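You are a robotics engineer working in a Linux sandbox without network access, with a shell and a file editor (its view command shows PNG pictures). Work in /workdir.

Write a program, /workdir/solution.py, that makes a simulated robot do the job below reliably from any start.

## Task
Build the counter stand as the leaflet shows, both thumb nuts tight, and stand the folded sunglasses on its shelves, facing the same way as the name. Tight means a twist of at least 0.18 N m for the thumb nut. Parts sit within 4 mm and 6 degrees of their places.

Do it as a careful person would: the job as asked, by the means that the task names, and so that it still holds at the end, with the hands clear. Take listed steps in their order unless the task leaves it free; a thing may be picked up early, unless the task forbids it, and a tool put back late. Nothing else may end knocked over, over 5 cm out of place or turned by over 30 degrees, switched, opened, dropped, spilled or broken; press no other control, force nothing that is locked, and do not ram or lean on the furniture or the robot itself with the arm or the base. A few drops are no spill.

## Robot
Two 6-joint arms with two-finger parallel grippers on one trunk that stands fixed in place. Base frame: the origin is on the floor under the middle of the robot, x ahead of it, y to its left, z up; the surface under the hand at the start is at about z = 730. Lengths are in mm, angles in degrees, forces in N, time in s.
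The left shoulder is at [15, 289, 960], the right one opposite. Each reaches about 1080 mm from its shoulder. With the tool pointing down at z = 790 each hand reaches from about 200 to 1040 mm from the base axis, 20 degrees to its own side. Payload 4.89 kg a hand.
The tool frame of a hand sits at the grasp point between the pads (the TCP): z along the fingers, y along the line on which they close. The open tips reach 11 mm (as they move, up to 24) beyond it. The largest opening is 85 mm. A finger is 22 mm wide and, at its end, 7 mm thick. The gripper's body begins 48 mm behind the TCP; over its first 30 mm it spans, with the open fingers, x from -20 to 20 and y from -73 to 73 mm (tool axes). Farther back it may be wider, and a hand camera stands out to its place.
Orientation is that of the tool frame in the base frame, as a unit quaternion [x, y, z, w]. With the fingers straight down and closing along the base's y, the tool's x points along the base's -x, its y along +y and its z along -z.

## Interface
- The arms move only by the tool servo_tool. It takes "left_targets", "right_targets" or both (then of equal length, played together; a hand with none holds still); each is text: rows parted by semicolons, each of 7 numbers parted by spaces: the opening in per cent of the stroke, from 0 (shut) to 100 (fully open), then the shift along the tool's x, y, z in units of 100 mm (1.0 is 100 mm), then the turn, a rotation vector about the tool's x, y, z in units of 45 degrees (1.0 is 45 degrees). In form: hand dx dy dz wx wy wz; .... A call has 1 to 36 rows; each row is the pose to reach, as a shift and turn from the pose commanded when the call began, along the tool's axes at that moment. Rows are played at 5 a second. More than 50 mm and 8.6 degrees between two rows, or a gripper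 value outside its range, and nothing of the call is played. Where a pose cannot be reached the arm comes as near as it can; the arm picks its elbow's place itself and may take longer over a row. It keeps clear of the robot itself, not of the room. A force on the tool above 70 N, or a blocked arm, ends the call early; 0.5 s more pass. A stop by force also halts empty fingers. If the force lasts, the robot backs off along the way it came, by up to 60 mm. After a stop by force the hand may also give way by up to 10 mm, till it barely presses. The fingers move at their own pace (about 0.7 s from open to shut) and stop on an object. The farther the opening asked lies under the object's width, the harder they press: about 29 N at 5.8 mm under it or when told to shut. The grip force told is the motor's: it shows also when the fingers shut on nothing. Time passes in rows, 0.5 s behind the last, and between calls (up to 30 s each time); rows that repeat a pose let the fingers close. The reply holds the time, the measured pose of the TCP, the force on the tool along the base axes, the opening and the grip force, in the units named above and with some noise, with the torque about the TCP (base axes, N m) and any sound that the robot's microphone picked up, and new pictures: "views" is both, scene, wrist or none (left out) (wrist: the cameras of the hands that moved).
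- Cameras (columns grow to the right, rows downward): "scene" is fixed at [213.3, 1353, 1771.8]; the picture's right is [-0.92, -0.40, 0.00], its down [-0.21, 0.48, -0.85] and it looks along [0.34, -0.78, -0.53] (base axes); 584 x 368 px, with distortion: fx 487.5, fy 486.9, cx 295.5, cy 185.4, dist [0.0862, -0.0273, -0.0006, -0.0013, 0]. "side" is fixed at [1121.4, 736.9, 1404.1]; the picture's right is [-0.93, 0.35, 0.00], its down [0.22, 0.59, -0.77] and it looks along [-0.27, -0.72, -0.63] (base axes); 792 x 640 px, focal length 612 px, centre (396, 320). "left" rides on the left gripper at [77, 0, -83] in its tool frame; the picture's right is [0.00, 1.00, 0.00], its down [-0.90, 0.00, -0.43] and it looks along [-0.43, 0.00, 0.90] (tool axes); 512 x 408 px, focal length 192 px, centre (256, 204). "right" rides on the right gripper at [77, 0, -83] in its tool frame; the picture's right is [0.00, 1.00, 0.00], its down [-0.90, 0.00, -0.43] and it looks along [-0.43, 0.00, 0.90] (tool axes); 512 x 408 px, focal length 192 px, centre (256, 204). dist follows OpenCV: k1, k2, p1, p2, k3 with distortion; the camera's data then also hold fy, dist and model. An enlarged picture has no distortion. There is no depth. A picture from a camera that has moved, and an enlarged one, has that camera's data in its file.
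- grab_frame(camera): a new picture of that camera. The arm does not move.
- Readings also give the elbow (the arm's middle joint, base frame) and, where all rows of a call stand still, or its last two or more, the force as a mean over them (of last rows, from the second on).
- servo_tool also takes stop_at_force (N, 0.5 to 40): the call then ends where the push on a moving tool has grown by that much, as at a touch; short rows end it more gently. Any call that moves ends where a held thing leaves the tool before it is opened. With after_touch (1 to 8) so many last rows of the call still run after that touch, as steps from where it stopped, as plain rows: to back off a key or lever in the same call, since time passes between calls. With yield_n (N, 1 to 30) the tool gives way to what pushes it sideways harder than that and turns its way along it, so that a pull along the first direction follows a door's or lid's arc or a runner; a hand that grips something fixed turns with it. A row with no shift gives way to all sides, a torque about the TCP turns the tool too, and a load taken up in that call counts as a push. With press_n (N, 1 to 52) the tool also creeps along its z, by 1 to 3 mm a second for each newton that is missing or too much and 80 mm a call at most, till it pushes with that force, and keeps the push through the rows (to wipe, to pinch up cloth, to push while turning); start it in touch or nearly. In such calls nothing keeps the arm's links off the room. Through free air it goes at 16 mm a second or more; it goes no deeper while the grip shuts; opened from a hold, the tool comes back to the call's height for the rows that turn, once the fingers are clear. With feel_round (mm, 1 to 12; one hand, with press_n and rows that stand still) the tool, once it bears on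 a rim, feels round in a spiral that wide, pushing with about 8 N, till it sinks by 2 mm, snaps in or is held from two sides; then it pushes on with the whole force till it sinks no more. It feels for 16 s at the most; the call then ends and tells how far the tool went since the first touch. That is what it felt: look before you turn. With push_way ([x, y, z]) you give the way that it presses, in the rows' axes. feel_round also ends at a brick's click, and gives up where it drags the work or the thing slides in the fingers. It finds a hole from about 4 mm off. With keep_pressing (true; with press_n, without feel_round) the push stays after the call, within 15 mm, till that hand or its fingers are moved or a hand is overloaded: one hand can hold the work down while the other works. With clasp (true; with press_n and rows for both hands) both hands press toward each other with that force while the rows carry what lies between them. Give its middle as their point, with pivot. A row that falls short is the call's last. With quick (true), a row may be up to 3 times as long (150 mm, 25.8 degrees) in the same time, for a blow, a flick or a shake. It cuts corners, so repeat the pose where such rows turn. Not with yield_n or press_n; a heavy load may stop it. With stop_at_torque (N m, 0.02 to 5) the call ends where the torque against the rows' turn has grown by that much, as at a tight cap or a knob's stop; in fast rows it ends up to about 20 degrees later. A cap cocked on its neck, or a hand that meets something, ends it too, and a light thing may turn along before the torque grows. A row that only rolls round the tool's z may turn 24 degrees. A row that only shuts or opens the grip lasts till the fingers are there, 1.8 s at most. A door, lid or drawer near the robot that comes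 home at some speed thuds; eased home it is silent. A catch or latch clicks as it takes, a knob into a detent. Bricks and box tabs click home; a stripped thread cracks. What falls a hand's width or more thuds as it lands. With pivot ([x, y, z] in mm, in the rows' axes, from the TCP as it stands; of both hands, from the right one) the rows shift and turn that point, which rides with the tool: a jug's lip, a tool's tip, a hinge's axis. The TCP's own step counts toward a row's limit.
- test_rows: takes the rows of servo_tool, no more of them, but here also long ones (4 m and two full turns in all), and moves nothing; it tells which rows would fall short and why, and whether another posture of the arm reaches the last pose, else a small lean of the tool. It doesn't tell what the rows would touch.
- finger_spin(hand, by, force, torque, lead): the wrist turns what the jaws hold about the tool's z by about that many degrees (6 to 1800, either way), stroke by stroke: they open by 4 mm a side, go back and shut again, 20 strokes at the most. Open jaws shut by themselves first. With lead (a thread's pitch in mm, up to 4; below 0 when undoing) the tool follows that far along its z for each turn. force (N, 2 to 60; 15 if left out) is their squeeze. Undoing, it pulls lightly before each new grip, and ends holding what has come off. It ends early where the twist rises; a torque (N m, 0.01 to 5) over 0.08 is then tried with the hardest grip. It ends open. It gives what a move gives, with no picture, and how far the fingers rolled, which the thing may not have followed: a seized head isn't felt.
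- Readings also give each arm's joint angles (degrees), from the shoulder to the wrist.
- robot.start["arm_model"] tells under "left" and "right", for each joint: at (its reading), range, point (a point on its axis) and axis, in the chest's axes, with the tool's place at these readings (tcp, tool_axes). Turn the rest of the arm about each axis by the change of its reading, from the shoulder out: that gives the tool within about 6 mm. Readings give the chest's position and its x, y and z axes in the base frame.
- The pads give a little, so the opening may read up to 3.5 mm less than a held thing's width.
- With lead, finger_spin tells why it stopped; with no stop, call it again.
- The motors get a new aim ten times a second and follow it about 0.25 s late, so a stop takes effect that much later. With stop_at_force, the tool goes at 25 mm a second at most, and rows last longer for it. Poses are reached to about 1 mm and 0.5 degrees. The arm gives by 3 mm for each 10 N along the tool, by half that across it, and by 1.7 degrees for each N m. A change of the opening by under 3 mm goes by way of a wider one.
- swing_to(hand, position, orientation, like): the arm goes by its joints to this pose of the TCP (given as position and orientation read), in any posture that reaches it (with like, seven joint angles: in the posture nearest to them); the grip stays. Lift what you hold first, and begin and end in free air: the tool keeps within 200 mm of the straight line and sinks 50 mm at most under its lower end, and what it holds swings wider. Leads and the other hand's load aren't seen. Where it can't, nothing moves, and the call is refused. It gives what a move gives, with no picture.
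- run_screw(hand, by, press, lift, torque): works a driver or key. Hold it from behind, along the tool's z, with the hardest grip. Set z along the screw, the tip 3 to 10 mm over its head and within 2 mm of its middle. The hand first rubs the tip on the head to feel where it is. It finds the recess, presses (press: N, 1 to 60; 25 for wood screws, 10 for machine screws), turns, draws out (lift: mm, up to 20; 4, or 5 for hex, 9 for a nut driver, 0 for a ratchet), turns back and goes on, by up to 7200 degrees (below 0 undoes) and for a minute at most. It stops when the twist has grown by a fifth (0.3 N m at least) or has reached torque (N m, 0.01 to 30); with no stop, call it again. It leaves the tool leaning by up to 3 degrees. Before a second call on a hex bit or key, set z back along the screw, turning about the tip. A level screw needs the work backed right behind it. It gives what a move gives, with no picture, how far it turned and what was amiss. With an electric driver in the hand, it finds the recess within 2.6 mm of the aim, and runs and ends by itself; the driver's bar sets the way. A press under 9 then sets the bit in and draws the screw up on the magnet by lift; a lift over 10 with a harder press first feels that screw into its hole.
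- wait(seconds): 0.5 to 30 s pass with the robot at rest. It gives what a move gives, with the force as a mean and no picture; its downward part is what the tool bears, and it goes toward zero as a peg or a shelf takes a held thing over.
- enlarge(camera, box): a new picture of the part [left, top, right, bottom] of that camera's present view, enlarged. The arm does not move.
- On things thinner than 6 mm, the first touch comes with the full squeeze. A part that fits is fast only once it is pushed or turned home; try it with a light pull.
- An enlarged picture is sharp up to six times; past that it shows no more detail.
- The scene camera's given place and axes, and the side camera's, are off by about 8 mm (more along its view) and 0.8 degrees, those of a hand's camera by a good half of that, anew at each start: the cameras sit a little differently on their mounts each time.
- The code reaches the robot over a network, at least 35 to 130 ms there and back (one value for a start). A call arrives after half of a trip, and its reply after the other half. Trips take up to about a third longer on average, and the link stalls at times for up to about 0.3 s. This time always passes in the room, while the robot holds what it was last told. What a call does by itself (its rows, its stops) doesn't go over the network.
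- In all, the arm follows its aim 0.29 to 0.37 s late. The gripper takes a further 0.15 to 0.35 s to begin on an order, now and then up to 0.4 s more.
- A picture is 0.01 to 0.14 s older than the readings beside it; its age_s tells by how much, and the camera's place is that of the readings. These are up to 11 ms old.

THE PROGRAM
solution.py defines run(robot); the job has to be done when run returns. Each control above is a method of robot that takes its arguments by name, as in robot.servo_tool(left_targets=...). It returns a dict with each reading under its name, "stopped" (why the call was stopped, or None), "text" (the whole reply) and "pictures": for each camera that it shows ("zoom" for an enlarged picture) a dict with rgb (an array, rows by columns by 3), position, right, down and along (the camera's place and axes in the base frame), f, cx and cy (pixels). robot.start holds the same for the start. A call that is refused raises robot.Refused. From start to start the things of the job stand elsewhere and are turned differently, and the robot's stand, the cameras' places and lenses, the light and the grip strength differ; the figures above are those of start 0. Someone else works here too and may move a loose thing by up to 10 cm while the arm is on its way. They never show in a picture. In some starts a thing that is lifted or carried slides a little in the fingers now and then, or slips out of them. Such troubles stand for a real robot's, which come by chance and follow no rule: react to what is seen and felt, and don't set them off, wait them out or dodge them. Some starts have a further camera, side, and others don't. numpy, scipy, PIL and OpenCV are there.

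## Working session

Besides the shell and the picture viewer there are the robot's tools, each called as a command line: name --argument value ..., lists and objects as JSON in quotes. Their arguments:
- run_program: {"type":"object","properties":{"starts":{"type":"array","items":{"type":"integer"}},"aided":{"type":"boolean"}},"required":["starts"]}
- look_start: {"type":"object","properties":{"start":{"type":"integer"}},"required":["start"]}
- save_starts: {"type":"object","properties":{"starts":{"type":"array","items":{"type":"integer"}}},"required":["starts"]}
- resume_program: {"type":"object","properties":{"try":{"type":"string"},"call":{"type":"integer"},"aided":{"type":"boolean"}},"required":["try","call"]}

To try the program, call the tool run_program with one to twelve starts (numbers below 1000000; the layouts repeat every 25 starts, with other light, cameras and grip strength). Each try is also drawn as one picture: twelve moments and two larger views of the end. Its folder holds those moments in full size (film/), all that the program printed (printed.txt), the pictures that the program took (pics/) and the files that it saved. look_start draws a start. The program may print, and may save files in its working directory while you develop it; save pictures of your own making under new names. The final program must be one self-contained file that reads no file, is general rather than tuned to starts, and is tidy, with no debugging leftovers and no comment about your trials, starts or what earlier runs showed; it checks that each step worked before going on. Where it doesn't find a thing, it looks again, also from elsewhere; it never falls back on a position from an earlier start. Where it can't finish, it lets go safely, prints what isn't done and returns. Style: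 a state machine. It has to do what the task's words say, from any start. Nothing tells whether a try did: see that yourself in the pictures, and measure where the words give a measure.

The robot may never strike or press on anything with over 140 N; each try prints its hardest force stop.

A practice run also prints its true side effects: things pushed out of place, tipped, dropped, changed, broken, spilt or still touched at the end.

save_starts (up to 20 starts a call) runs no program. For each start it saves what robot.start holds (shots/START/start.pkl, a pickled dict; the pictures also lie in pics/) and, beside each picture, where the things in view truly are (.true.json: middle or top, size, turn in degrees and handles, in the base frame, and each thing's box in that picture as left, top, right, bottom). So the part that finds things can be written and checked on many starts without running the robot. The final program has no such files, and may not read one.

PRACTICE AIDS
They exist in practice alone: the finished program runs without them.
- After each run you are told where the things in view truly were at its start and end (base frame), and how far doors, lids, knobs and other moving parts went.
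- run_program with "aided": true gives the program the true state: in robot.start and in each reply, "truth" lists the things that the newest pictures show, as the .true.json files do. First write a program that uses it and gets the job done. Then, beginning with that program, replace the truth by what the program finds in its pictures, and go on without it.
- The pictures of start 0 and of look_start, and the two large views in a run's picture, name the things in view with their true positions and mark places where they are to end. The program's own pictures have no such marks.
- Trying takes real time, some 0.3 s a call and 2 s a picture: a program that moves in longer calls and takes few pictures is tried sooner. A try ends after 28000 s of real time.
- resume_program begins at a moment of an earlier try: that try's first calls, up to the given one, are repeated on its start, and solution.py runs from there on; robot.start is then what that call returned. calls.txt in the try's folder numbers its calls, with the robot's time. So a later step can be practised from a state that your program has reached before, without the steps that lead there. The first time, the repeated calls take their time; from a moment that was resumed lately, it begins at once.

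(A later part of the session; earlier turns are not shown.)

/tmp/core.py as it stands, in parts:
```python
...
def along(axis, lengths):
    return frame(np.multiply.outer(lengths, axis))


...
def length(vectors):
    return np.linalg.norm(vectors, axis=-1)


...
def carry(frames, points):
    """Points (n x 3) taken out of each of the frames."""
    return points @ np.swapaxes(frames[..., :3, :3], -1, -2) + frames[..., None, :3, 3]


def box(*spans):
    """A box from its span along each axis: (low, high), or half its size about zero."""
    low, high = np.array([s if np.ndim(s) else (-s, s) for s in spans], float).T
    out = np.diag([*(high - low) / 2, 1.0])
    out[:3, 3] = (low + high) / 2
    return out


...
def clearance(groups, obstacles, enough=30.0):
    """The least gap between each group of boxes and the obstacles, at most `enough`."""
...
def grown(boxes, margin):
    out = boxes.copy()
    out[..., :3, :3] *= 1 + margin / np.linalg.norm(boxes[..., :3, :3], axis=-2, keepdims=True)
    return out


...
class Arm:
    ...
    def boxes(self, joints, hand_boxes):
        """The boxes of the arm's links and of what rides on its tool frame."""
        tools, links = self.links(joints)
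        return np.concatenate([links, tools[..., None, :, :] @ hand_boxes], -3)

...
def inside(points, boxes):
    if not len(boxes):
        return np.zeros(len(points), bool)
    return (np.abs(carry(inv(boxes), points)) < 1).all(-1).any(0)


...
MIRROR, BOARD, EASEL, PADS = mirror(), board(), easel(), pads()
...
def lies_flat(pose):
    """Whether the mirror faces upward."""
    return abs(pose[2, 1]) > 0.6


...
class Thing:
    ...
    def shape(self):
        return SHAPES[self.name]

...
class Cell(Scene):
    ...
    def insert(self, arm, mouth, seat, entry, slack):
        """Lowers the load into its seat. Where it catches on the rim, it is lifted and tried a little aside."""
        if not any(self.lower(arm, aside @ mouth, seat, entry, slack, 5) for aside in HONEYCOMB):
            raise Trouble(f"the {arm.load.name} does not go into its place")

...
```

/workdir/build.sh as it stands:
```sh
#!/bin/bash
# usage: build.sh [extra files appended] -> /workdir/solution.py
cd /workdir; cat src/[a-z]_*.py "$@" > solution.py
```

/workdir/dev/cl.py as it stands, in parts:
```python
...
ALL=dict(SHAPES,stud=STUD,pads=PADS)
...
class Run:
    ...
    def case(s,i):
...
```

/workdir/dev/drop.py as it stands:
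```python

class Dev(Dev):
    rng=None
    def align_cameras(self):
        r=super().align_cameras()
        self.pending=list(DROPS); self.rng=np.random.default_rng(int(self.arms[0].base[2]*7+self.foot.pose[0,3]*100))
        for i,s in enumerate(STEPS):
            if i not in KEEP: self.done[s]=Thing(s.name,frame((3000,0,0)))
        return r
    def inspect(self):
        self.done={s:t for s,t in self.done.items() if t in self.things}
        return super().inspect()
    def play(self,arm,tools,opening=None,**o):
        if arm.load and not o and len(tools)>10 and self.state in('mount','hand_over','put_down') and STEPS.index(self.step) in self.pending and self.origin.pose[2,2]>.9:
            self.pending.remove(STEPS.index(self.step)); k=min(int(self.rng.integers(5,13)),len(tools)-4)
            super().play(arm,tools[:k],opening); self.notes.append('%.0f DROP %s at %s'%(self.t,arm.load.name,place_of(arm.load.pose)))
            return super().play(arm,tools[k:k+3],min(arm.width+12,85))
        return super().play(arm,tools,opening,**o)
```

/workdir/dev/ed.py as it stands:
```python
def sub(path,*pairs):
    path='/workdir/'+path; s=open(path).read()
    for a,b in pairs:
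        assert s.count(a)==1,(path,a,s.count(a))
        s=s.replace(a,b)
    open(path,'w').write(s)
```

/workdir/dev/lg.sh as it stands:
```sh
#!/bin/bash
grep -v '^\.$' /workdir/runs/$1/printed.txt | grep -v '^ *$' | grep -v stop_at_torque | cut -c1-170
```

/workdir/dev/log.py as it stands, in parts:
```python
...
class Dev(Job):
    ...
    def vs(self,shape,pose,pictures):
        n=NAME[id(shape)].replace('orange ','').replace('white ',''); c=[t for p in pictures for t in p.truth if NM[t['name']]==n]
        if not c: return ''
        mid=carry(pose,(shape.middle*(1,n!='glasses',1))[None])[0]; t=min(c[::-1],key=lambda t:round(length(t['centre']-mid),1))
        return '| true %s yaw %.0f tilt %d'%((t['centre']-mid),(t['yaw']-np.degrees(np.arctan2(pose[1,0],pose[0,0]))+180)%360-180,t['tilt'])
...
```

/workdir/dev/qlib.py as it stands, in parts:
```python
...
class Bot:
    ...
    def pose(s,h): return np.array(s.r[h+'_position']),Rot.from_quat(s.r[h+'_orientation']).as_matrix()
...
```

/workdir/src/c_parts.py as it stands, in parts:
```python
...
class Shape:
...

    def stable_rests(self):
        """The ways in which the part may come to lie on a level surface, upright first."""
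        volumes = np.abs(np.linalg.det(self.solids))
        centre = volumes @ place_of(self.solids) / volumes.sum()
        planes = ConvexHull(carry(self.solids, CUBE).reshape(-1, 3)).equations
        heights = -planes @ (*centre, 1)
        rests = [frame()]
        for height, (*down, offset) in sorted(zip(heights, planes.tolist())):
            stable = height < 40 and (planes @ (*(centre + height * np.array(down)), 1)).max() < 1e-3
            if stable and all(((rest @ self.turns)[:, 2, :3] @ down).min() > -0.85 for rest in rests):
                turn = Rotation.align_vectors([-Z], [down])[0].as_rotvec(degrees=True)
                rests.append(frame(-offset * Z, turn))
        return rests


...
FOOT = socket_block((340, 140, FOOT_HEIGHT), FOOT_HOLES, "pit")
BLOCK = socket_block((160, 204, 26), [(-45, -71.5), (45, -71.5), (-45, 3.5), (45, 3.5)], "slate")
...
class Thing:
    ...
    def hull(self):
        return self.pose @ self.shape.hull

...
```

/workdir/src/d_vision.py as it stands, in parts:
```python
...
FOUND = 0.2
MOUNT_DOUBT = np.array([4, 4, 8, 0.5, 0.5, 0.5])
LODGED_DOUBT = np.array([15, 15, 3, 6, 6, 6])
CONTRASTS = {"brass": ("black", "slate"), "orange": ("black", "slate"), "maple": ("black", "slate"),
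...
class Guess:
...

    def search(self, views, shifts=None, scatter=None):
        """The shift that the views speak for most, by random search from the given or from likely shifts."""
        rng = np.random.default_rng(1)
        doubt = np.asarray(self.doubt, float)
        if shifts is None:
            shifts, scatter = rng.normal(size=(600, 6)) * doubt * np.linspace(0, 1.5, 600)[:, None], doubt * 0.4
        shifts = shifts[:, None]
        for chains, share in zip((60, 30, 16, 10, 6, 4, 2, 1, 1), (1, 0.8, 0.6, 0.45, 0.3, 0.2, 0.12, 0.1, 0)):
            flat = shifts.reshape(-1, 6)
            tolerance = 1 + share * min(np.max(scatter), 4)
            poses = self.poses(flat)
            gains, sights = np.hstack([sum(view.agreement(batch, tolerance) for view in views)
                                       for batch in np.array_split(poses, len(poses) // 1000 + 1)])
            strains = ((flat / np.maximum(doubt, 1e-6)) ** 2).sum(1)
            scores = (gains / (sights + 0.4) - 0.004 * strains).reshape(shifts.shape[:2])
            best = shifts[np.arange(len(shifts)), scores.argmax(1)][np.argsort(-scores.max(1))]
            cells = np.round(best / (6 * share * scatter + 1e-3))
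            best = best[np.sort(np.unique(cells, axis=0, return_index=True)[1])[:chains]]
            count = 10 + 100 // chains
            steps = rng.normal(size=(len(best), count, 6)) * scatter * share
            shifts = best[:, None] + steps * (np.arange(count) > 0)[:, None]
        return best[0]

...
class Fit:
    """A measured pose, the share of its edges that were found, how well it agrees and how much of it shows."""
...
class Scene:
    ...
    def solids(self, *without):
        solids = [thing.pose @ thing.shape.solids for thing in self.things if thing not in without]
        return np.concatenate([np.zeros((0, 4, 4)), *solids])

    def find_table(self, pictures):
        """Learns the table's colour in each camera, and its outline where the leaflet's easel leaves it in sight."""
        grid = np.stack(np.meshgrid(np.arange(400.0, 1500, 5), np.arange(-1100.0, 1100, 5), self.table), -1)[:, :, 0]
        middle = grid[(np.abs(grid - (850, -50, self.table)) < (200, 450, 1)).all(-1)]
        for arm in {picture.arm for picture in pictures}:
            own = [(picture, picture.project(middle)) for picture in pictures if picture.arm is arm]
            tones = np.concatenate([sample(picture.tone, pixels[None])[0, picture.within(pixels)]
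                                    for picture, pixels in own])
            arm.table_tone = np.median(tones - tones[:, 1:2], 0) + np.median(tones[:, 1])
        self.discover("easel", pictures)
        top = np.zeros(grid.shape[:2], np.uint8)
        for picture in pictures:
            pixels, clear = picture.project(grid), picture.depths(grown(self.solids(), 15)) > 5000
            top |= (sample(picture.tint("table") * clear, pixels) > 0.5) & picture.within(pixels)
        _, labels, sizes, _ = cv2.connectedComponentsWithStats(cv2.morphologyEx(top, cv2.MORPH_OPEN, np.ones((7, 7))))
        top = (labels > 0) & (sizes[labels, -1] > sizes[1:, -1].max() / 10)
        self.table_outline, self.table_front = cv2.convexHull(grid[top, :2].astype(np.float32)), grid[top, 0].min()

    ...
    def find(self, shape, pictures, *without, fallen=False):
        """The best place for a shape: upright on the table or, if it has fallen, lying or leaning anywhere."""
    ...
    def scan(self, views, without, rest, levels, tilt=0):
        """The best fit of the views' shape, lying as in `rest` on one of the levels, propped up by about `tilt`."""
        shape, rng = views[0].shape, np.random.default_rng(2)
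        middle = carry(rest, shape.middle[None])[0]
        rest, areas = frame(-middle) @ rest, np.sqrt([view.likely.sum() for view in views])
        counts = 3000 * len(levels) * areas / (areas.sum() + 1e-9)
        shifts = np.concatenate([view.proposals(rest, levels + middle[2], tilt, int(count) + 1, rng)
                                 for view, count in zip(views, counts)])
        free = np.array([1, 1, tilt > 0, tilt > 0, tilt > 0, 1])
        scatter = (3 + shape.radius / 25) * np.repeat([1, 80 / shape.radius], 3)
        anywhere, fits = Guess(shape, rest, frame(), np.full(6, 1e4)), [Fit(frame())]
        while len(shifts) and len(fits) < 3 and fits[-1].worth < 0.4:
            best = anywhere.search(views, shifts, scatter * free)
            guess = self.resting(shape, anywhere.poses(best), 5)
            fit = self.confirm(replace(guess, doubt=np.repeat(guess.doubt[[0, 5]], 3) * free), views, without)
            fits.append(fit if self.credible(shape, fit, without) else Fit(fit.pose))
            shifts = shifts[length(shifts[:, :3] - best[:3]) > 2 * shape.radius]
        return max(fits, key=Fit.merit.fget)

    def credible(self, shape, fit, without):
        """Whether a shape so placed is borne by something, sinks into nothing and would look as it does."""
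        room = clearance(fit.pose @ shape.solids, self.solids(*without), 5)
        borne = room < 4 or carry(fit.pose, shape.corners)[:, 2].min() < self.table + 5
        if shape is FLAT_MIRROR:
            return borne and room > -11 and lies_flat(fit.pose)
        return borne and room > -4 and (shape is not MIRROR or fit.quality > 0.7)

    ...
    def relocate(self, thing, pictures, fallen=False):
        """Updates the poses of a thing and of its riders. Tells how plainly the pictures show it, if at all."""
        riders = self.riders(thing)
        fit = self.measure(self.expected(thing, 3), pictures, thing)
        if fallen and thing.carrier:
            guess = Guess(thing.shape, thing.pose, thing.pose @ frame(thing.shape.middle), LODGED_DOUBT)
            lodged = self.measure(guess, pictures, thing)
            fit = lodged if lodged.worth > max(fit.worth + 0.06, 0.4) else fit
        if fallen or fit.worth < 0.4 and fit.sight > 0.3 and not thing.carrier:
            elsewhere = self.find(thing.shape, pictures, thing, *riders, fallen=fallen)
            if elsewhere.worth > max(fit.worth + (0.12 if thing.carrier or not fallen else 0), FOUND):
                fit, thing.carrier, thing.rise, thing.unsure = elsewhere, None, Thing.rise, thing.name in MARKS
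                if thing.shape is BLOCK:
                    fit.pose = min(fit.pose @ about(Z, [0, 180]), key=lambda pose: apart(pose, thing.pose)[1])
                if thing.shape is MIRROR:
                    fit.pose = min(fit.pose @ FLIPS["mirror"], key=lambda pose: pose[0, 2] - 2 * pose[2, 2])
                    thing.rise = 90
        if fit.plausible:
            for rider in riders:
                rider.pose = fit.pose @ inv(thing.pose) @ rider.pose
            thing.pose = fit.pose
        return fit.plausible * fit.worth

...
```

```bash
cd /workdir; python3 - <<'E'
import sys; sys.path.insert(0,'dev')
from ed import sub
sub('src/d_vision.py',
('LODGED_DOUBT = np.array([15, 15, 3, 6, 6, 6])','LODGED_DOUBT = np.array([15, 15, 7, 7, 7, 6])'),
('''        room = clearance(fit.pose @ shape.solids, self.solids(*without), 5)
''','''        solids = self.solids(*without)
        room = clearance(fit.pose @ shape.solids, solids, 5)
'''),
('''            return borne and room > -11 and lies_flat(fit.pose)
''','''            buried = inside(carry(fit.pose, shape.faces[:, 0]) + 4 * Z, solids).mean() > 0.2
            return borne and room > -11 and not buried and lies_flat(fit.pose)
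'''),
('''            if elsewhere.worth > max(fit.worth + (0.12 if thing.carrier or not fallen else 0), FOUND):
''','''            lead = 0.12 if thing.carrier or not fallen else 0
            if elsewhere.worth > max(fit.worth + lead, FOUND) and elsewhere.merit > fit.merit:
'''))
E
./build.sh dev/log.py; cd dev; cat > t32.py <<'E'
"""re-run all logged fallen-mirror finds"""
from cl import *
import glob
np.set_printoptions(precision=1,suppress=True,linewidth=200)
for f in sorted(glob.glob('/workdir/runs/02[5-9]_start*/cases.pkl'))[int(sys.argv[1])::2]:
    R=Run(f.split('/')[-2])
    for i,k in enumerate(R.C):
        if k['kind']=='find' and k['shape']=='mirror' and len(k['pics'])<=4:
            S,g,P,wo=R.case(i); t0=time.time(); fit=S.find(MIRROR,P,*wo,fallen=True); o=vs('mirror',k['fit']['pose'],P); n=vs('mirror',fit.pose,P)
            if o is not None and (length(o[:3])>6 or length(n[:3])>6): print(R.name,i,'old %.0f m%.2f'%(length(o[:3]),Fit(**k['fit']).merit),'new %.0f w%.2f m%.2f'%(length(n[:3]),fit.worth,fit.merit),flush=True)
E
timeout 570 python3 t32.py 0 > /tmp/a.txt 2>&1 & timeout 570 python3 t32.py 1; wait; cat /tmp/a.txt; ls /workdir/runs/02[5-9]_start*/cases.pkl | wc -l
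```

```text
import 0.7
026_start328 73 old 28 m0.34 new 1066 w0.00 m0.00
026_start333 66 old 948 m0.21 new 948 w0.32 m0.21
026_start333 68 old 945 m0.26 new 1107 w0.27 m0.11
026_start333 72 old 1081 m0.31 new 1081 w0.68 m0.31
026_start333 74 old 1135 m0.19 new 1019 w0.62 m0.23
026_start333 78 old 1101 m0.16 new 1065 w0.65 m0.22
026_start333 80 old 1100 m0.28 new 262 w0.00 m0.00
026_start347 62 old 25 m0.55 new 2 w0.81 m0.58
026_start347 64 old 25 m0.55 new 301 w0.25 m0.11
026_start347 70 old 25 m0.56 new 250 w0.19 m0.08
026_start347 74 old 25 m0.57 new 227 w0.42 m0.27
026_start347 76 old 25 m0.57 new 1082 w0.00 m0.00
027_start344 63 old 276 m0.24 new 276 w0.57 m0.24
027_start344 65 old 244 m0.35 new 244 w0.77 m0.35
027_start344 69 old 1151 m0.00 new 1151 w0.00 m0.00
027_start344 72 old 1151 m0.00 new 1151 w0.00 m0.00
027_start344 79 old 1151 m0.00 new 219 w0.38 m0.13
027_start344 82 old 1151 m0.00 new 1151 w0.00 m0.00
027_start344 89 old 1151 m0.00 new 1151 w0.00 m0.00
027_start344 92 old 1151 m0.00 new 476 w0.12 m0.05
028_start352 91 old 20 m0.27 new 1152 w0.00 m0.00
028_start356 102 old 241 m0.19 new 241 w0.46 m0.19
028_start356 104 old 1216 m0.00 new 265 w0.56 m0.19
028_start356 111 old 1143 m0.00 new 129 w0.66 m0.32
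028_start356 135 old 1085 m0.00 new 1 w0.74 m0.37
028_start356 151 old 1086 m0.00 new 2 w0.62 m0.24
028_start366 94 old 10 m0.60 new 10 w0.85 m0.60
029_start406 55 old 249 m0.25 new 205 w0.19 m0.06
029_start406 58 old 92 m0.23 new 1138 w0.00 m0.00
029_start406 62 old 16 m0.33 new 16 w0.53 m0.33
029_start406 64 old 265 m0.23 new 264 w0.27 m0.09
029_start406 68 old 73 m0.22 new 73 w0.41 m0.22
import 0.7
026_start331 83 old 1000 m0.00 new 1000 w0.00 m0.00
026_start337 68 old 316 m0.21 new 316 w0.52 m0.21
026_start337 70 old 233 m0.17 new 227 w0.50 m0.18
026_start337 72 old 1184 m0.00 new 197 w0.39 m0.20
026_start337 76 old 157 m0.18 new 335 w0.17 m0.13
026_start337 78 old 155 m0.04 new 1184 w0.00 m0.00
026_start337 82 old 133 m0.14 new 334 w0.14 m0.09
026_start337 84 old 151 m0.22 new 334 w0.14 m0.09
026_start337 88 old 16 m0.14 new 335 w0.20 m0.12
027_start340 72 old 1112 m0.00 new 1 w0.32 m0.14
028_start354 91 old 23 m0.17 new 23 w0.24 m0.17
028_start354 95 old 1150 m0.00 new 1150 w0.00 m0.00
029_start412 59 old 1204 m0.00 new 1204 w0.00 m0.00
37
```

```bash
cd /workdir/dev; ./lg.sh 026_start347 | grep -E '#(6[0-9]|7[0-6]) ' | cut -c1-150;  ./lg.sh 026_start328 | grep -E '#(7[0-6]) ' | cut -c1-150; python3 cl.py 026_start347 '[64]' .6 4
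```

```text
     #60 measure block q0.84 a0.82 s1.96 shift [1.  0.2 0. ] [0. 0. 0.] | true [ 0.7 -0.4  0. ] yaw -0 tilt 0
     #61 measure mirror q0.27 a-0.07 s1.57 shift [-0.   0.3  0. ] [-4.1  0.  -0.2] | true [-125.7 -103.1  -44.9] yaw -143 tilt 90
     #62 find mirror q0.81 a0.88 s1.68 at [764.5  65.3 732. ] up [0. 1. 0.] | true [-0.5  6.2 24. ] yaw -1 tilt 90
     #63 measure mirror q0.70 a0.71 s3.32 shift [-0.3  0.2  0. ] [-0.  -0.  -0.1] | true [-0.2  5.9 24. ] yaw -0 tilt 90
     #64 find mirror q0.71 a0.71 s3.33 at [764.1  65.7 732. ] up [0. 1. 0.] | true [-0.1  5.9 24. ] yaw -0 tilt 90
     #65 measure foot q0.74 a0.16 s0.42 shift [ 0.  -0.1 -0. ] [ 0.  -0.   0.1] | true [-0.3 -0.3 -0.1] yaw 0 tilt 0
     #66 measure block q0.92 a0.87 s2.15 shift [ 1.6 -0.5  0. ] [0.  0.  0.2] | true [0.1 0.3 0. ] yaw -0 tilt 0
     #67 measure mirror q0.74 a0.84 s1.79 shift [-0.1  0.8  0. ] [-0.  -0.  -0.2] | true [-0.   5.2 24. ] yaw -0 tilt 90
     #68 find mirror q0.81 a0.84 s2.60 at [764.8  72.  751.8] up [-0.4  0.9 -0. ] | true [-0.8 -0.3  4.3] yaw -1 tilt 90
     #69 measure mirror q0.74 a0.73 s3.41 shift [ 0.1 -0.1  0. ] [0.  0.  0.2] | true [-0.1  5.3 24. ] yaw -0 tilt 90
     #70 find mirror q0.75 a0.73 s3.42 at [893.9  65.1 732. ] up [0. 1. 0.] | true [ 0.1  5.3 24. ] yaw 180 tilt 90
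     #71 measure foot q0.76 a0.10 s0.46 shift [-0.1 -0.4 -0. ] [ 0.  -0.   0.1] | true [-0.2  0.1 -0.1] yaw 0 tilt 0
     #72 measure block q0.83 a0.88 s2.01 shift [ 1.5 -0.9  0. ] [0.  0.  0.1] | true [0.2 0.6 0. ] yaw -0 tilt 0
     #73 measure mirror q0.85 a0.90 s1.80 shift [ 0.3 -0.5  0. ] [-0.  0. -0.] | true [-0.4  5.8 24. ] yaw -0 tilt 90
     #74 find mirror q0.85 a0.89 s1.81 at [764.5  65.8 732. ] up [0. 1. 0.] | true [-0.5  5.8 24. ] yaw -0 tilt 90
     #75 measure mirror q0.79 a0.74 s3.43 shift [-0.   0.2  0. ] [0. 0. 0.] | true [-0.4  5.6 24. ] yaw -0 tilt 90
     #76 find mirror q0.81 a0.73 s3.45 at [764.3  66.  732. ] up [0. 1. 0.] | true [-0.3  5.6 24. ] yaw -0 tilt 90
     #70 measure foot q0.90 a0.17 s0.52 shift [0.3 0.3 0. ] [ 0.  -0.   0.1] | true [-0.6 -0.4  0.2] yaw -1 tilt 0
     #71 measure block q0.90 a0.82 s1.86 shift [3.4 0.4 0. ] [ 0.   0.  -0.2] | true [ 0.2 -0.1  0. ] yaw 0 tilt 0
     #72 measure mirror q0.60 a0.67 s2.52 shift [ 0.2 -0.   0. ] [ 0.   0.  -0.6] | true [-1.1 -1.1  1.9] yaw -179 tilt 79
     #73 find mirror q0.56 a0.53 s1.85 at [862.1  48.9 732. ] up [0. 1. 0.] | true [-3.8  0.4 28. ] yaw -3 tilt 79
     #74 measure mirror q0.77 a0.69 s4.60 shift [ 0.1 -0.   0. ] [ 0.  -0.   0.6] | true [-1.2 -1.1  1.9] yaw -180 tilt 79
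     #75 find mirror q0.78 a0.70 s4.57 at [751.3 121.8 744.1] up [-0.3  0.9  0.2] | true [-0.6 -2.   2.9] yaw -180 tilt 79
     #76 measure foot q0.82 a0.26 s0.47 shift [0.6 0.2 0. ] [ 0.  -0.   0.1] | true [-0.9 -0.2  0.2] yaw -1 tilt 0
import 0.7
```

View /tmp/m.png

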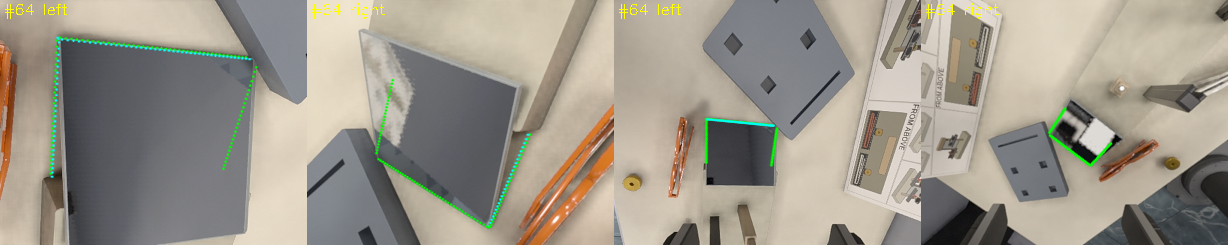

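```bash
cd /workdir; python3 - <<'E'
import sys; sys.path.insert(0,'dev')
from ed import sub
sub('src/d_vision.py',
('''    def search(self, views, shifts=None, scatter=None):
        """The shift that the views speak for most, by random search from the given or from likely shifts."""
        rng = np.random.default_rng(1)
        doubt = np.asarray(self.doubt, float)
''','''    def search(self, views, shifts=None, scatter=None, ground=()):
        """The shift that the views speak for most, by random search from the given or from likely shifts.

        The shape is kept out of the boxes of the `ground`.
        """
        rng = np.random.default_rng(1)
        doubt = np.asarray(self.doubt, float)
'''),
('''            scores = (gains / (sights + 0.4) - 0.004 * strains).reshape(shifts.shape[:2])
''','''            buried = self.shape.share_inside(poses, ground)
            scores = (gains / (sights + 0.4) - 0.004 * strains - buried).reshape(shifts.shape[:2])
'''),
('''            best = anywhere.search(views, shifts, scatter * free)
''','''            best = anywhere.search(views, shifts, scatter * free, self.ground(*without))
'''),
('''        solids = self.solids(*without)
        room = clearance(fit.pose @ shape.solids, solids, 5)
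''','''        room = clearance(fit.pose @ shape.solids, self.solids(*without), 5)
'''),
('''            buried = inside(carry(fit.pose, shape.faces[:, 0]) + 4 * Z, solids).mean() > 0.2
            return borne and room > -11 and not buried and lies_flat(fit.pose)
''','''            buried = shape.share_inside(fit.pose[None], self.ground(*without))[0]
            return borne and room > -11 and buried < 0.2 and lies_flat(fit.pose)
'''),
('''    def find_table(self, pictures):''','''    def ground(self, *without):
        """The cores of the table, the foot and the block."""
        slabs = [thing.hull[0] for thing in self.things if thing.shape in (FOOT, BLOCK) and thing not in without]
        return grown(np.array([box(3000, 3000, (0, self.table)), *slabs]), -3) @ along(Z, 0)

    def find_table(self, pictures):'''))
sub('src/d_vision.py',
('''        return grown(np.array([box(3000, 3000, (0, self.table)), *slabs]), -3) @ along(Z, 0)
''','''        return along(Z, -3) @ np.array([box(3000, 3000, (0, self.table)), *slabs])
'''),('"""The cores of the table, the foot and the block."""','"""The table, the foot and the block, up to a little under their tops."""'))
sub('src/c_parts.py',
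('''    def stable_rests(self):''','''    def share_inside(self, poses, boxes):
        """For each pose, the share of the part's surface that lies inside the boxes."""
        points = carry(poses, self.faces[::len(self.faces) // 40 + 1, 0])
        return inside(points.reshape(-1, 3), boxes).reshape(len(poses), -1).mean(1)

    def stable_rests(self):'''))
E
./build.sh dev/log.py; cd dev; cat > t32.py <<'E'
"""re-run all logged fallen finds"""
from cl import *
import glob
np.set_printoptions(precision=1,suppress=True,linewidth=200); T={}
for f in sorted(glob.glob('/workdir/runs/02[%s]_start*/cases.pkl'%sys.argv[2]))[int(sys.argv[1])::2]:
    R=Run(f.split('/')[-2])
    for i,k in enumerate(R.C):
        if k['kind']=='find' and k.get('fallen') and len(k['pics'])<=4:
            S,g,P,wo=R.case(i); n=k['shape']; o=vs(n,k['fit']['pose'],P)
            if o is None: continue
            fit=S.find(ALL[n],P,*wo,fallen=True); a,b=length(o[:3]),length(vs(n,fit.pose,P)[:3]); T.setdefault(n,[]).append((a<7,b<7))
            if (a<7)!=(b<7): print(R.name,i,n,'old %.0f m%.2f'%(a,Fit(**k['fit']).merit),'new %.0f w%.2f m%.2f'%(b,fit.worth,fit.merit),flush=True)
print({n:(len(v),*map(int,np.sum(v,0))) for n,v in T.items()})
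E
timeout 1500 python3 t32.py 0 5-9 > /tmp/a.txt 2>&1 & timeout 1500 python3 t32.py 1 5-9; wait; cat /tmp/a.txt
```

```text
import 0.8
026_start328 73 mirror old 28 m0.34 new 6 w0.71 m0.51
026_start347 62 mirror old 25 m0.55 new 3 w0.80 m0.58
026_start347 64 mirror old 25 m0.55 new 2 w0.67 m0.56
026_start347 70 mirror old 25 m0.56 new 2 w0.70 m0.58
026_start347 74 mirror old 25 m0.57 new 4 w0.86 m0.63
026_start347 76 mirror old 25 m0.57 new 2 w0.69 m0.58
028_start352 91 mirror old 20 m0.27 new 1 w0.47 m0.38
028_start356 100 mirror old 1 m0.36 new 550 w0.25 m0.09
Still running in the background as job /tmp/bash_jobs.1000/0dcb0141b125 (pid 2815).
```

```bash
cat /tmp/bash_jobs.1000/0dcb0141b125/stdout /tmp/bash_jobs.1000/0dcb0141b125/stderr | tail -n +10
```

```text
028_start360 86 upright old 382 m0.08 new 1 w0.72 m0.48
028_start360 88 upright old 368 m0.11 new 1 w0.72 m0.57
028_start360 92 upright old 9 m0.47 new 1 w0.72 m0.47
028_start366 94 mirror old 10 m0.60 new 2 w0.74 m0.53
029_start416 55 mirror old 24 m0.39 new 4 w0.64 m0.45
029_start416 57 mirror old 24 m0.50 new 6 w0.57 m0.47
{'shelf': (2, 2, 2), 'upright': (14, 11, 14), 'mirror': (67, 41, 50)}
import 0.8
025_start312 81 upright old 173 m0.24 new 0 w0.50 m0.34
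026_start325 59 upright old 52 m0.23 new 6 w0.65 m0.42
026_start337 68 mirror old 316 m0.21 new 2 w0.36 m0.29
026_start337 78 mirror old 155 m0.04 new 3 w0.38 m0.22
028_start354 91 mirror old 23 m0.17 new 6 w0.32 m0.23
028_start358 74 upright old 305 m0.10 new 1 w0.76 m0.43
028_start358 82 upright old 229 m0.06 new 0 w0.77 m0.58
028_start358 86 upright old 404 m0.03 new 1 w0.79 m0.47
029_start412 57 mirror old 1 m0.35 new 20 w0.27 m0.23
{'upright': (23, 15, 20), 'mirror': (48, 41, 43)}
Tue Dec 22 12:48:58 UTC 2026
```

```bash
cd /workdir/runs; for r in 02[0-35-8]_start*; do echo "$r: $(tail -1 $r/solution.py | grep KEEP | cut -c1-60) | $(grep -a -E '^t=' $r/printed.txt | cut -c1-20) | $(grep -a -E 'DROP' $r/printed.txt | awk '{printf $3" "}') | $(grep -a -E 'Not done' $r/printed.txt| cut -c1-40)"; done; cat ../dev/t27.py
```

```text
020_start50:  | t=1183 done 12/12 rs |  | 
020_start57:  | t=1215 done 12/12 rs |  | 
020_start60:  | t=1069 done 12/12 rs |  | 
020_start68:  | t=1124 done 12/12 rs |  | 
020_start73:  | t=2055 done 11/12 rs |  | Not done: white glasses
021_start0: KEEP=[0,1,6,7,8]; DROPS=[8] | t=881 done 11/12 rss | mirror  | Not done: mirror
021_start11: KEEP=[0,1,6,7,8]; DROPS=[8] | t=750 done 11/12 rss | mirror  | Not done: mirror
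021_start43: KEEP=[0,1,6,7,8]; DROPS=[8] | t=1193 done 5/12 rss | mirror  | 
021_start7: KEEP=[0,1,6,7,8]; DROPS=[8] | t=1321 done 11/12 rs | mirror  | Not done: mirror
022_start101:  | t=1930 done 12/12 rs |  | 
022_start103:  | t=1232 done 12/12 rs |  | 
022_start106:  | t=1145 done 12/12 rs |  | 
022_start110:  | t=1147 done 12/12 rs |  | 
022_start113:  | t=1180 done 12/12 rs |  | 
022_start115:  | t=1130 done 12/12 rs |  | 
022_start116:  | t=1161 done 12/12 rs |  | 
022_start119:  | t=1194 done 12/12 rs |  | 
022_start123:  | t=1107 done 12/12 rs |  | 
022_start98:  | t=1138 done 12/12 rs |  | 
023_start200:  | t=1130 done 12/12 rs |  | 
023_start202:  | t=1363 done 12/12 rs |  | 
023_start204:  | t=1592 done 12/12 rs |  | 
023_start205:  | t=1388 done 12/12 rs |  | 
023_start207:  | t=1132 done 12/12 rs |  | 
023_start208:  | t=1190 done 12/12 rs |  | 
023_start209:  | t=1248 done 12/12 rs |  | 
023_start211:  | t=1361 done 12/12 rs |  | 
023_start212:  | t=1325 done 12/12 rs |  | 
023_start214:  | t=1389 done 12/12 rs |  | 
023_start217:  | t=1348 done 12/12 rs |  | 
023_start218:  | t=1726 done 12/12 rs |  | 
025_start312:  | t=1450 done 12/12 rs |  | 
025_start313:  | t=1155 done 12/12 rs |  | 
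025_start314:  | t=1249 done 12/12 rs |  | 
025_start315:  | t=1162 done 12/12 rs |  | 
025_start316:  | t=1149 done 12/12 rs |  | 
025_start317:  | t=1342 done 12/12 rs |  | 
025_start318:  | t=1160 done 12/12 rs |  | 
025_start319:  | t=1146 done 12/12 rs |  | 
025_start320:  | t=1189 done 12/12 rs |  | 
025_start321:  | t=1562 done 12/12 rs |  | 
025_start322:  | t=1106 done 12/12 rs |  | 
025_start323:  | t=1139 done 12/12 rs |  | 
026_start325: KEEP=[0,1,6,7,8]; DROPS=[8] | t=1424 done 5/12 rss | mirror  | 
026_start328: KEEP=[0,1,6,7,8]; DROPS=[8] | t=624 done 11/12 rss | mirror  | Not done: mirror
026_start331: KEEP=[0,1,6,7,8]; DROPS=[8] | t=783 done 5/12 rss  | mirror  | 
026_start333: KEEP=[0,1,6,7,8]; DROPS=[8] | t=619 done 11/12 rss | mirror  | Not done: mirror
026_start337: KEEP=[0,1,6,7,8]; DROPS=[8] | t=710 done 11/12 rss | mirror  | Not done: mirror
026_start340: KEEP=[0,1,6,7,8]; DROPS=[8] | t=637 done 11/12 rss | mirror  | Not done: mirror
026_start344: KEEP=[0,1,6,7,8]; DROPS=[8] | t=845 done 11/12 rss | mirror  | Not done: mirror
026_start347: KEEP=[0,1,6,7,8]; DROPS=[8] | t=606 done 11/12 rss | mirror  | Not done: mirror
027_start328: KEEP=[0,1,6,7,8]; DROPS=[8] | t=610 done 11/12 rss | mirror  | Not done: mirror
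027_start337: KEEP=[0,1,6,7,8]; DROPS=[8] | t=594 done 5/12 rss  | mirror  | 
027_start340: KEEP=[0,1,6,7,8]; DROPS=[8] | t=582 done 5/12 rss  | mirror  | 
027_start344: KEEP=[0,1,6,7,8]; DROPS=[8] | t=746 done 11/12 rss | mirror  | Not done: mirror
028_start350: KEEP=[0,1,2,3,6,7,8]; DROPS=[7,8] | t=911 done 7/12 rss  | upright mirror  | 
028_start352: KEEP=[0,1,2,3,6,7,8]; DROPS=[7,8] | t=1329 done 7/12 rss | upright mirror  | 
028_start354: KEEP=[0,1,2,3,6,7,8]; DROPS=[7,8] | t=875 done 7/12 rss  | upright mirror  | 
028_start356: KEEP=[0,1,2,3,6,7,8]; DROPS=[7,8] | t=2002 done 7/12 rss | upright mirror  | 
028_start358: KEEP=[0,1,2,3,6,7,8]; DROPS=[7,8] | t=809 done 10/12 rss | upright  | Not done: upright, mirror
028_start360: KEEP=[0,1,2,3,6,7,8]; DROPS=[7,8] | t=780 done 10/12 rss | upright  | Not done: upright, mirror
028_start363: KEEP=[0,1,2,3,6,7,8]; DROPS=[7,8] | t=950 done 7/12 rss  | upright mirror  | 
028_start366: KEEP=[0,1,2,3,6,7,8]; DROPS=[7,8] | t=976 done 7/12 rss  | upright mirror  | 
from t6 import *
import glob
np.set_printoptions(precision=1,suppress=True,linewidth=200)
def lying(name,true,runs='0[12][0-9]'):
    for f in sorted(glob.glob(f'/workdir/runs/{runs}_start*/cases.pkl')):
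        run=f.split('/')[-2]
        if int(run[:3])<18 or f'{name} slipped' not in open(f.replace('cases.pkl','printed.txt')).read(): continue
        C,raw=pickle.load(open(f,'rb')); seen=[]
        for i,k in enumerate(C):
            if k['kind']=='find' and k['shape']==name and k['state']=='search':
                mid=carry(k['fit']['pose'],SHAPES[name].middle[None])[0]
                T=[t for n in k['pics'] for t in raw[n]['truth'] if t['name']==true and length(mid-t['centre'])<3]
                if T and abs(k['fit']['pose'][2,2])<.9 and all(length(mid-s)>8 for s in seen):
                    seen.append(mid); c=cell_of(run,i); m=[t for t,(n,p,w) in zip(c.things,k['things']) if w][0]
                    m.pose,m.carrier,m.rise=k['fit']['pose'],None,15
                    yield run,c,m
def extra(zs,bites,slack,leans):
    return UPRIGHT.admitted([replace(g,slack=slack) for ax in(X,Y) for g in grips_across(ax,18,[((0,0,z),0) for z in zs],bites,1.,leans)])
if __name__=='__main__':
    sets={'now':UPRIGHT.grips,'more':extra(range(9,178,20),[-3,1,5],18,LYING_LEANS),'slim':extra(range(9,178,20),[-3,1,5],8,LYING_LEANS),'all':extra(range(9,178,20),[-3,1,5],8,range(-180,180,15))}
    for run,c,m in lying('upright','grooved upright'):
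        ob=c.obstacles(m); out=[]
        for n,G in sets.items():
            out.append('%s:%s'%(n,[int(np.isfinite(visit_costs(a,m.pose[None],G,ob,15)).sum()) for a in c.arms]))
        print(run,carry(m.pose,UPRIGHT.middle[None])[0],m.pose[:3,2],*out,flush=True)
```

```bash
cd /workdir; awk 'length>120' src/*.py; ./build.sh dev/log.py dev/drop.py; echo >> solution.py; echo 'KEEP=[6,7,8]; DROPS=[8]' >> solution.py; sed -i "s/print(' '\*2500+'\\\\nt=/print(' '*2500+'\\\\nt=/" solution.py
```

```text
(no output)
```

run_program --starts '[406,408,419,422]' --aided true

```text
start 406: the program ran to its end; ended at 554 s after 256 calls; force stops 0; side effects: none; picture: runs/030_start406/film.png
truly, at the start (base frame, mm): concrete foot middle [882.0, -125.0, 748.0], turned -100.0 degrees; short maple post middle [677.0, 276.0, 787.0], turned -93.0 degrees; small shelf middle [774.0, -444.0, 740.0], turned -76.0 degrees; sample sunglasses middle [724.0, 43.0, 752.0], turned -61.0 degrees; long maple post middle [673.0, 186.0, 814.0], turned -93.0 degrees; small shelf middle [897.0, -429.0, 740.0], turned -94.0 degrees; sample sunglasses middle [731.0, -262.0, 751.0], turned -97.0 degrees; grooved upright middle [752.0, 273.0, 825.0], turned -93.0 degrees; grooved upright middle [748.0, 183.0, 825.0], turned 87.0 degrees; mirror panel middle [828.0, 224.0, 801.0], turned -93.0 degrees; name board middle [1038.0, -437.0, 746.0], turned -9.0 degrees; thumb nut middle [733.0, -147.0, 738.0], turned -175.0 degrees; thumb nut middle [642.0, -173.0, 738.0], turned 157.0 degrees; white sample sunglasses left temple middle [741.0, -259.0, 756.0], turned to 88.0 degrees (shut 88.0, open 0.0); white sample sunglasses right temple middle [745.0, -268.0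, 756.0], turned to 87.6 degrees (shut 88.0, open 0.0)
truly, at the end (base frame, mm): concrete foot middle [882.0, -125.0, 748.0], turned -100.0 degrees; short maple post middle [677.0, 276.0, 787.0], turned -93.0 degrees; small shelf middle [774.0, -444.0, 740.0], turned -76.0 degrees; sample sunglasses middle [724.0, 43.0, 752.0], turned -61.0 degrees; long maple post middle [673.0, 186.0, 814.0], turned -93.0 degrees; small shelf middle [897.0, -429.0, 740.0], turned -94.0 degrees; sample sunglasses middle [731.0, -262.0, 751.0], turned -97.0 degrees; grooved upright middle [939.0, -71.0, 827.0], turned -100.0 degrees; grooved upright middle [919.0, -194.0, 827.0], turned 80.0 degrees; mirror panel middle [929.0, -132.0, 831.0], turned 81.0 degrees; name board middle [1038.0, -437.0, 746.0], turned -9.0 degrees; thumb nut middle [733.0, -147.0, 738.0], turned -175.0 degrees; thumb nut middle [642.0, -173.0, 738.0], turned 157.0 degrees
truly, parts that move: white sample sunglasses left temple turns from 88 (shut) to 0 (open) degrees: 88 at the start, 88 to 88 on the way, 88 at the end; white sample sunglasses right temple turns from 88 (shut) to 0 (open) degrees: 87.6 at the start, 87.6 to 87.6 on the way, 87.6 at the end; orange sample sunglasses right temple turns from 88 (shut) to 0 (open) degrees: 87.6 at the start, 87.6 to 87.6 on the way, 87.6 at the end; orange sample sunglasses left temple turns from 88 (shut) to 0 (open) degrees: 88 at the start, 88 to 88 on the way, 88 at the end
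                                                                                                                                                                                                                                                                                                                                                                                                                                                                                                                                                                                                                                                                                                                                                                                                                                                                                                                                                                                                                                                                                                                                                                                                                                                                                                                                                                                                                                                                                                                                                                                                                                                                                                                                                                                                                                                                                                                                                                                                                                                                                                                                                                                                                                                                                                                                              
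t=554 done 3/12 rss 267 cpu 71
217 DROP mirror at [864.8  68.8 900.3]
218 mount heard: thud
218 mount: the mirror slipped out of the hand
218 recover mirror
224 search mirror
272 slide mirror
302 search mirror
353 slide mirror
382 search mirror

start 408: the program ran to its end; ended at 367 s after 207 calls; force stops 0; side effects: stand mirror on the floor; picture: runs/030_start408/film.png
truly, at the start (base frame, mm): concrete foot middle [848.0, -50.0, 748.0], turned -90.0 degrees; short maple post middle [738.0, 279.0, 787.0], turned -95.0 degrees; small shelf middle [778.0, -412.0, 740.0], turned 69.0 degrees; sample sunglasses middle [706.0, 23.0, 752.0], turned -79.0 degrees; long maple post middle [730.0, 189.0, 814.0], turned -95.0 degrees; small shelf middle [944.0, -342.0, 740.0], turned 66.0 degrees; sample sunglasses middle [649.0, -166.0, 751.0], turned -110.0 degrees; grooved upright middle [812.0, 273.0, 825.0], turned -95.0 degrees; grooved upright middle [805.0, 183.0, 825.0], turned 85.0 degrees; mirror panel middle [887.0, 221.0, 801.0], turned -95.0 degrees; name board middle [1031.0, -134.0, 746.0], turned 23.0 degrees; thumb nut middle [741.0, -92.0, 738.0], turned 70.0 degrees; thumb nut middle [731.0, -259.0, 738.0], turned 134.0 degrees; white sample sunglasses right temple middle [661.0, -174.0, 756.0], turned to 87.6 degrees (shut 88.0, open 0.0); white sample sunglasses left temple middle [659.0, -165.0, 756.0], turned to 88.0 degrees (shut 88.0, open 0.0); orange sample sunglasses left temple middle [714.0, 29.0, 757.0], turned to 88.0 degrees (shut 88.0, open 0.0)
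truly, at the end (base frame, mm): concrete foot middle [848.0, -50.0, 748.0], turned -90.0 degrees; short maple post middle [738.0, 279.0, 787.0], turned -95.0 degrees; small shelf middle [778.0, -412.0, 740.0], turned 69.0 degrees; sample sunglasses middle [722.0, 36.0, 752.0], turned -104.0 degrees; long maple post middle [730.0, 189.0, 814.0], turned -95.0 degrees; small shelf middle [944.0, -342.0, 740.0], turned 66.0 degrees; sample sunglasses middle [648.0, -160.0, 751.0], turned -125.0 degrees; grooved upright middle [896.0, 12.0, 827.0], turned -90.0 degrees; grooved upright middle [896.0, -112.0, 827.0], turned 90.0 degrees; mirror panel middle [324.0, -963.0, 3.0], turned 2.0 degrees; name board middle [1031.0, -134.0, 746.0], turned 23.0 degrees; thumb nut middle [755.0, -80.0, 738.0], turned 7.0 degrees; thumb nut middle [731.0, -259.0, 738.0], turned 134.0 degrees
truly, parts that move: white sample sunglasses right temple turns from 88 (shut) to 0 (open) degrees: 87.6 at the start, 87.6 to 87.6 on the way, 87.6 at the end; white sample sunglasses left temple turns from 88 (shut) to 0 (open) degrees: 88 at the start, 88 to 88 on the way, 88 at the end; orange sample sunglasses left temple turns from 88 (shut) to 0 (open) degrees: 88 at the start, 87.2 to 88 on the way, 87.2 at the end; orange sample sunglasses right temple turns from 88 (shut) to 0 (open) degrees: 87.6 at the start, 84 to 87.6 on the way, 84 at the end
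                                                                                                                                                                                                                                                                                                                                                                                                                                                                                                                                                                                                                                                                                                                                                                                                                                                                                                                                                                                                                                                                                                                                                                                                                                                                                                                                                                                                                                                                                                                                                                                                                                                                                                                                                                                                                                                                                                                                                                                                                                                                                                                                                                                                                                                                                                                                       
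t=366 done 11/12 rss 426 cpu 70
228 DROP mirror at [742.2 -60.8 938.8]
230 hand_over heard: thud
230 hand_over: the mirror slipped out of the hand
230 recover mirror
231 recover heard: thud, thud
235 search mirror
366 give_up mirror
366 recover mirror

start 419: the program ran to its end; ended at 351 s after 190 calls; force stops 0; side effects: none; picture: runs/030_start419/film.png
truly, at the start (base frame, mm): concrete foot middle [825.0, 22.0, 748.0], turned -92.0 degrees; short maple post middle [719.0, 422.0, 787.0], turned -114.0 degrees; small shelf middle [1002.0, -97.0, 740.0], turned 12.0 degrees; sample sunglasses middle [699.0, 84.0, 752.0], turned -97.0 degrees; long maple post middle [682.0, 340.0, 814.0], turned -114.0 degrees; small shelf middle [1047.0, -292.0, 740.0], turned 90.0 degrees; sample sunglasses middle [669.0, -126.0, 751.0], turned -127.0 degrees; grooved upright middle [787.0, 391.0, 825.0], turned -114.0 degrees; grooved upright middle [750.0, 309.0, 825.0], turned 66.0 degrees; mirror panel middle [840.0, 318.0, 801.0], turned -114.0 degrees; name board middle [921.0, -334.0, 746.0], turned 127.0 degrees; thumb nut middle [640.0, 147.0, 738.0], turned -128.0 degrees; thumb nut middle [788.0, -266.0, 738.0], turned -108.0 degrees; white sample sunglasses right temple middle [678.0, -138.0, 756.0], turned to 87.6 degrees (shut 88.0, open 0.0); white sample sunglasses left temple middle [678.0, -129.0, 756.0], turned to 88.0 degrees (shut 88.0, open 0.0); drilled block middle [766.0, 352.0, 743.0], turned -114.0 degrees
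truly, at the end (base frame, mm): concrete foot middle [825.0, 22.0, 748.0], turned -92.0 degrees; short maple post middle [719.0, 422.0, 787.0], turned -114.0 degrees; small shelf middle [1002.0, -97.0, 740.0], turned 12.0 degrees; sample sunglasses middle [699.0, 84.0, 752.0], turned -97.0 degrees; long maple post middle [682.0, 340.0, 814.0], turned -114.0 degrees; small shelf middle [1047.0, -292.0, 740.0], turned 90.0 degrees; sample sunglasses middle [669.0, -126.0, 751.0], turned -127.0 degrees; grooved upright middle [874.0, 83.0, 827.0], turned -92.0 degrees; grooved upright middle [870.0, -41.0, 827.0], turned 88.0 degrees; mirror panel middle [872.0, 21.0, 831.0], turned -92.0 degrees; name board middle [921.0, -334.0, 746.0], turned 127.0 degrees; thumb nut middle [640.0, 147.0, 738.0], turned -128.0 degrees; thumb nut middle [788.0, -266.0, 738.0], turned -108.0 degrees
truly, parts that move: white sample sunglasses right temple turns from 88 (shut) to 0 (open) degrees: 87.6 at the start, 87.6 to 87.6 on the way, 87.6 at the end; white sample sunglasses left temple turns from 88 (shut) to 0 (open) degrees: 88 at the start, 88 to 88 on the way, 88 at the end; orange sample sunglasses right temple turns from 88 (shut) to 0 (open) degrees: 87.6 at the start, 87.6 to 87.6 on the way, 87.6 at the end; orange sample sunglasses left temple turns from 88 (shut) to 0 (open) degrees: 88 at the start, 88 to 88 on the way, 88 at the end
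                                                                                                                                                                                                                                                                                                                                                                                                                                                                                                                                                                                                                                                                                                                                                                                                                                                                                                                                                                                                                                                                                                                                                                                                                                                                                                                                                                                                                                                                                                                                                                                                                                                                                                                                                                                                                                                                                                                                                                                                                                                                                                                                                                                                                                                                                                                                                                                                                    
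t=351 done 3/12 rss 248 cpu 31
218 DROP mirror at [829.7  44.1 956.8]
220 mount heard: thud
220 mount: the mirror slipped out of the hand
220 recover mirror
225 search mirror

start 422: the program ran to its end; ended at 384 s after 195 calls; force stops 0; side effects: none; picture: runs/030_start422/film.png
truly, at the start (base frame, mm): concrete foot middle [827.0, -128.0, 748.0], turned 89.0 degrees; short maple post middle [859.0, 307.0, 787.0], turned -128.0 degrees; small shelf middle [1095.0, -220.0, 740.0], turned 84.0 degrees; sample sunglasses middle [715.0, 58.0, 752.0], turned -101.0 degrees; long maple post middle [803.0, 236.0, 814.0], turned -128.0 degrees; small shelf middle [871.0, -409.0, 740.0], turned -100.0 degrees; sample sunglasses middle [695.0, -146.0, 751.0], turned -117.0 degrees; grooved upright middle [918.0, 261.0, 825.0], turned -128.0 degrees; grooved upright middle [862.0, 190.0, 825.0], turned 52.0 degrees; mirror panel middle [952.0, 177.0, 801.0], turned -128.0 degrees; name board middle [968.0, -367.0, 746.0], turned -90.0 degrees; thumb nut middle [637.0, 4.0, 738.0], turned -44.0 degrees; thumb nut middle [676.0, -422.0, 738.0], turned -108.0 degrees; orange sample sunglasses left temple middle [725.0, 60.0, 757.0], turned to 88.0 degrees (shut 88.0, open 0.0); orange sample sunglasses right temple middle [728.0, 52.0, 757.0], turned to 87.6 degrees (shut 88.0, open 0.0); white sample sunglasses right temple middle [706.0, -156.0, 756.0], turned to 87.6 degrees (shut 88.0, open 0.0)
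truly, at the end (base frame, mm): concrete foot middle [827.0, -128.0, 748.0], turned 89.0 degrees; short maple post middle [859.0, 307.0, 787.0], turned -128.0 degrees; small shelf middle [1095.0, -220.0, 740.0], turned 84.0 degrees; sample sunglasses middle [715.0, 58.0, 752.0], turned -101.0 degrees; long maple post middle [803.0, 236.0, 814.0], turned -128.0 degrees; small shelf middle [871.0, -409.0, 740.0], turned -100.0 degrees; sample sunglasses middle [695.0, -146.0, 751.0], turned -117.0 degrees; grooved upright middle [779.0, -189.0, 827.0], turned 89.0 degrees; grooved upright middle [780.0, -65.0, 827.0], turned -91.0 degrees; mirror panel middle [779.0, -126.0, 831.0], turned -90.0 degrees; name board middle [968.0, -367.0, 746.0], turned -90.0 degrees; thumb nut middle [637.0, 4.0, 738.0], turned -44.0 degrees; thumb nut middle [676.0, -422.0, 738.0], turned -108.0 degrees
truly, parts that move: orange sample sunglasses left temple turns from 88 (shut) to 0 (open) degrees: 88 at the start, 88 to 88 on the way, 88 at the end; orange sample sunglasses right temple turns from 88 (shut) to 0 (open) degrees: 87.6 at the start, 87.6 to 87.6 on the way, 87.6 at the end; white sample sunglasses right temple turns from 88 (shut) to 0 (open) degrees: 87.6 at the start, 87.6 to 87.6 on the way, 87.6 at the end; white sample sunglasses left temple turns from 88 (shut) to 0 (open) degrees: 88 at the start, 88 to 88 on the way, 88 at the end
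                                                                                                                                                                                                                                                                                                                                                                                                                                                                                                                                                                                                                                                                                                                                                                                                                                                                                                                                                                                                                                                                                                                                                                                                                                                                                                                                                                                                                                                                                                                                                                                                                                                                                                                                                                                                                                                                                                                                                                                                                                                                                                                                                                                                                                                                                                                                                                                                                                          
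t=384 done 3/12 rss 259 cpu 42
215 DROP mirror at [959.2  94.6 845.4]
216 mount: the mirror slipped out of the hand
216 recover mirror
221 search mirror
```

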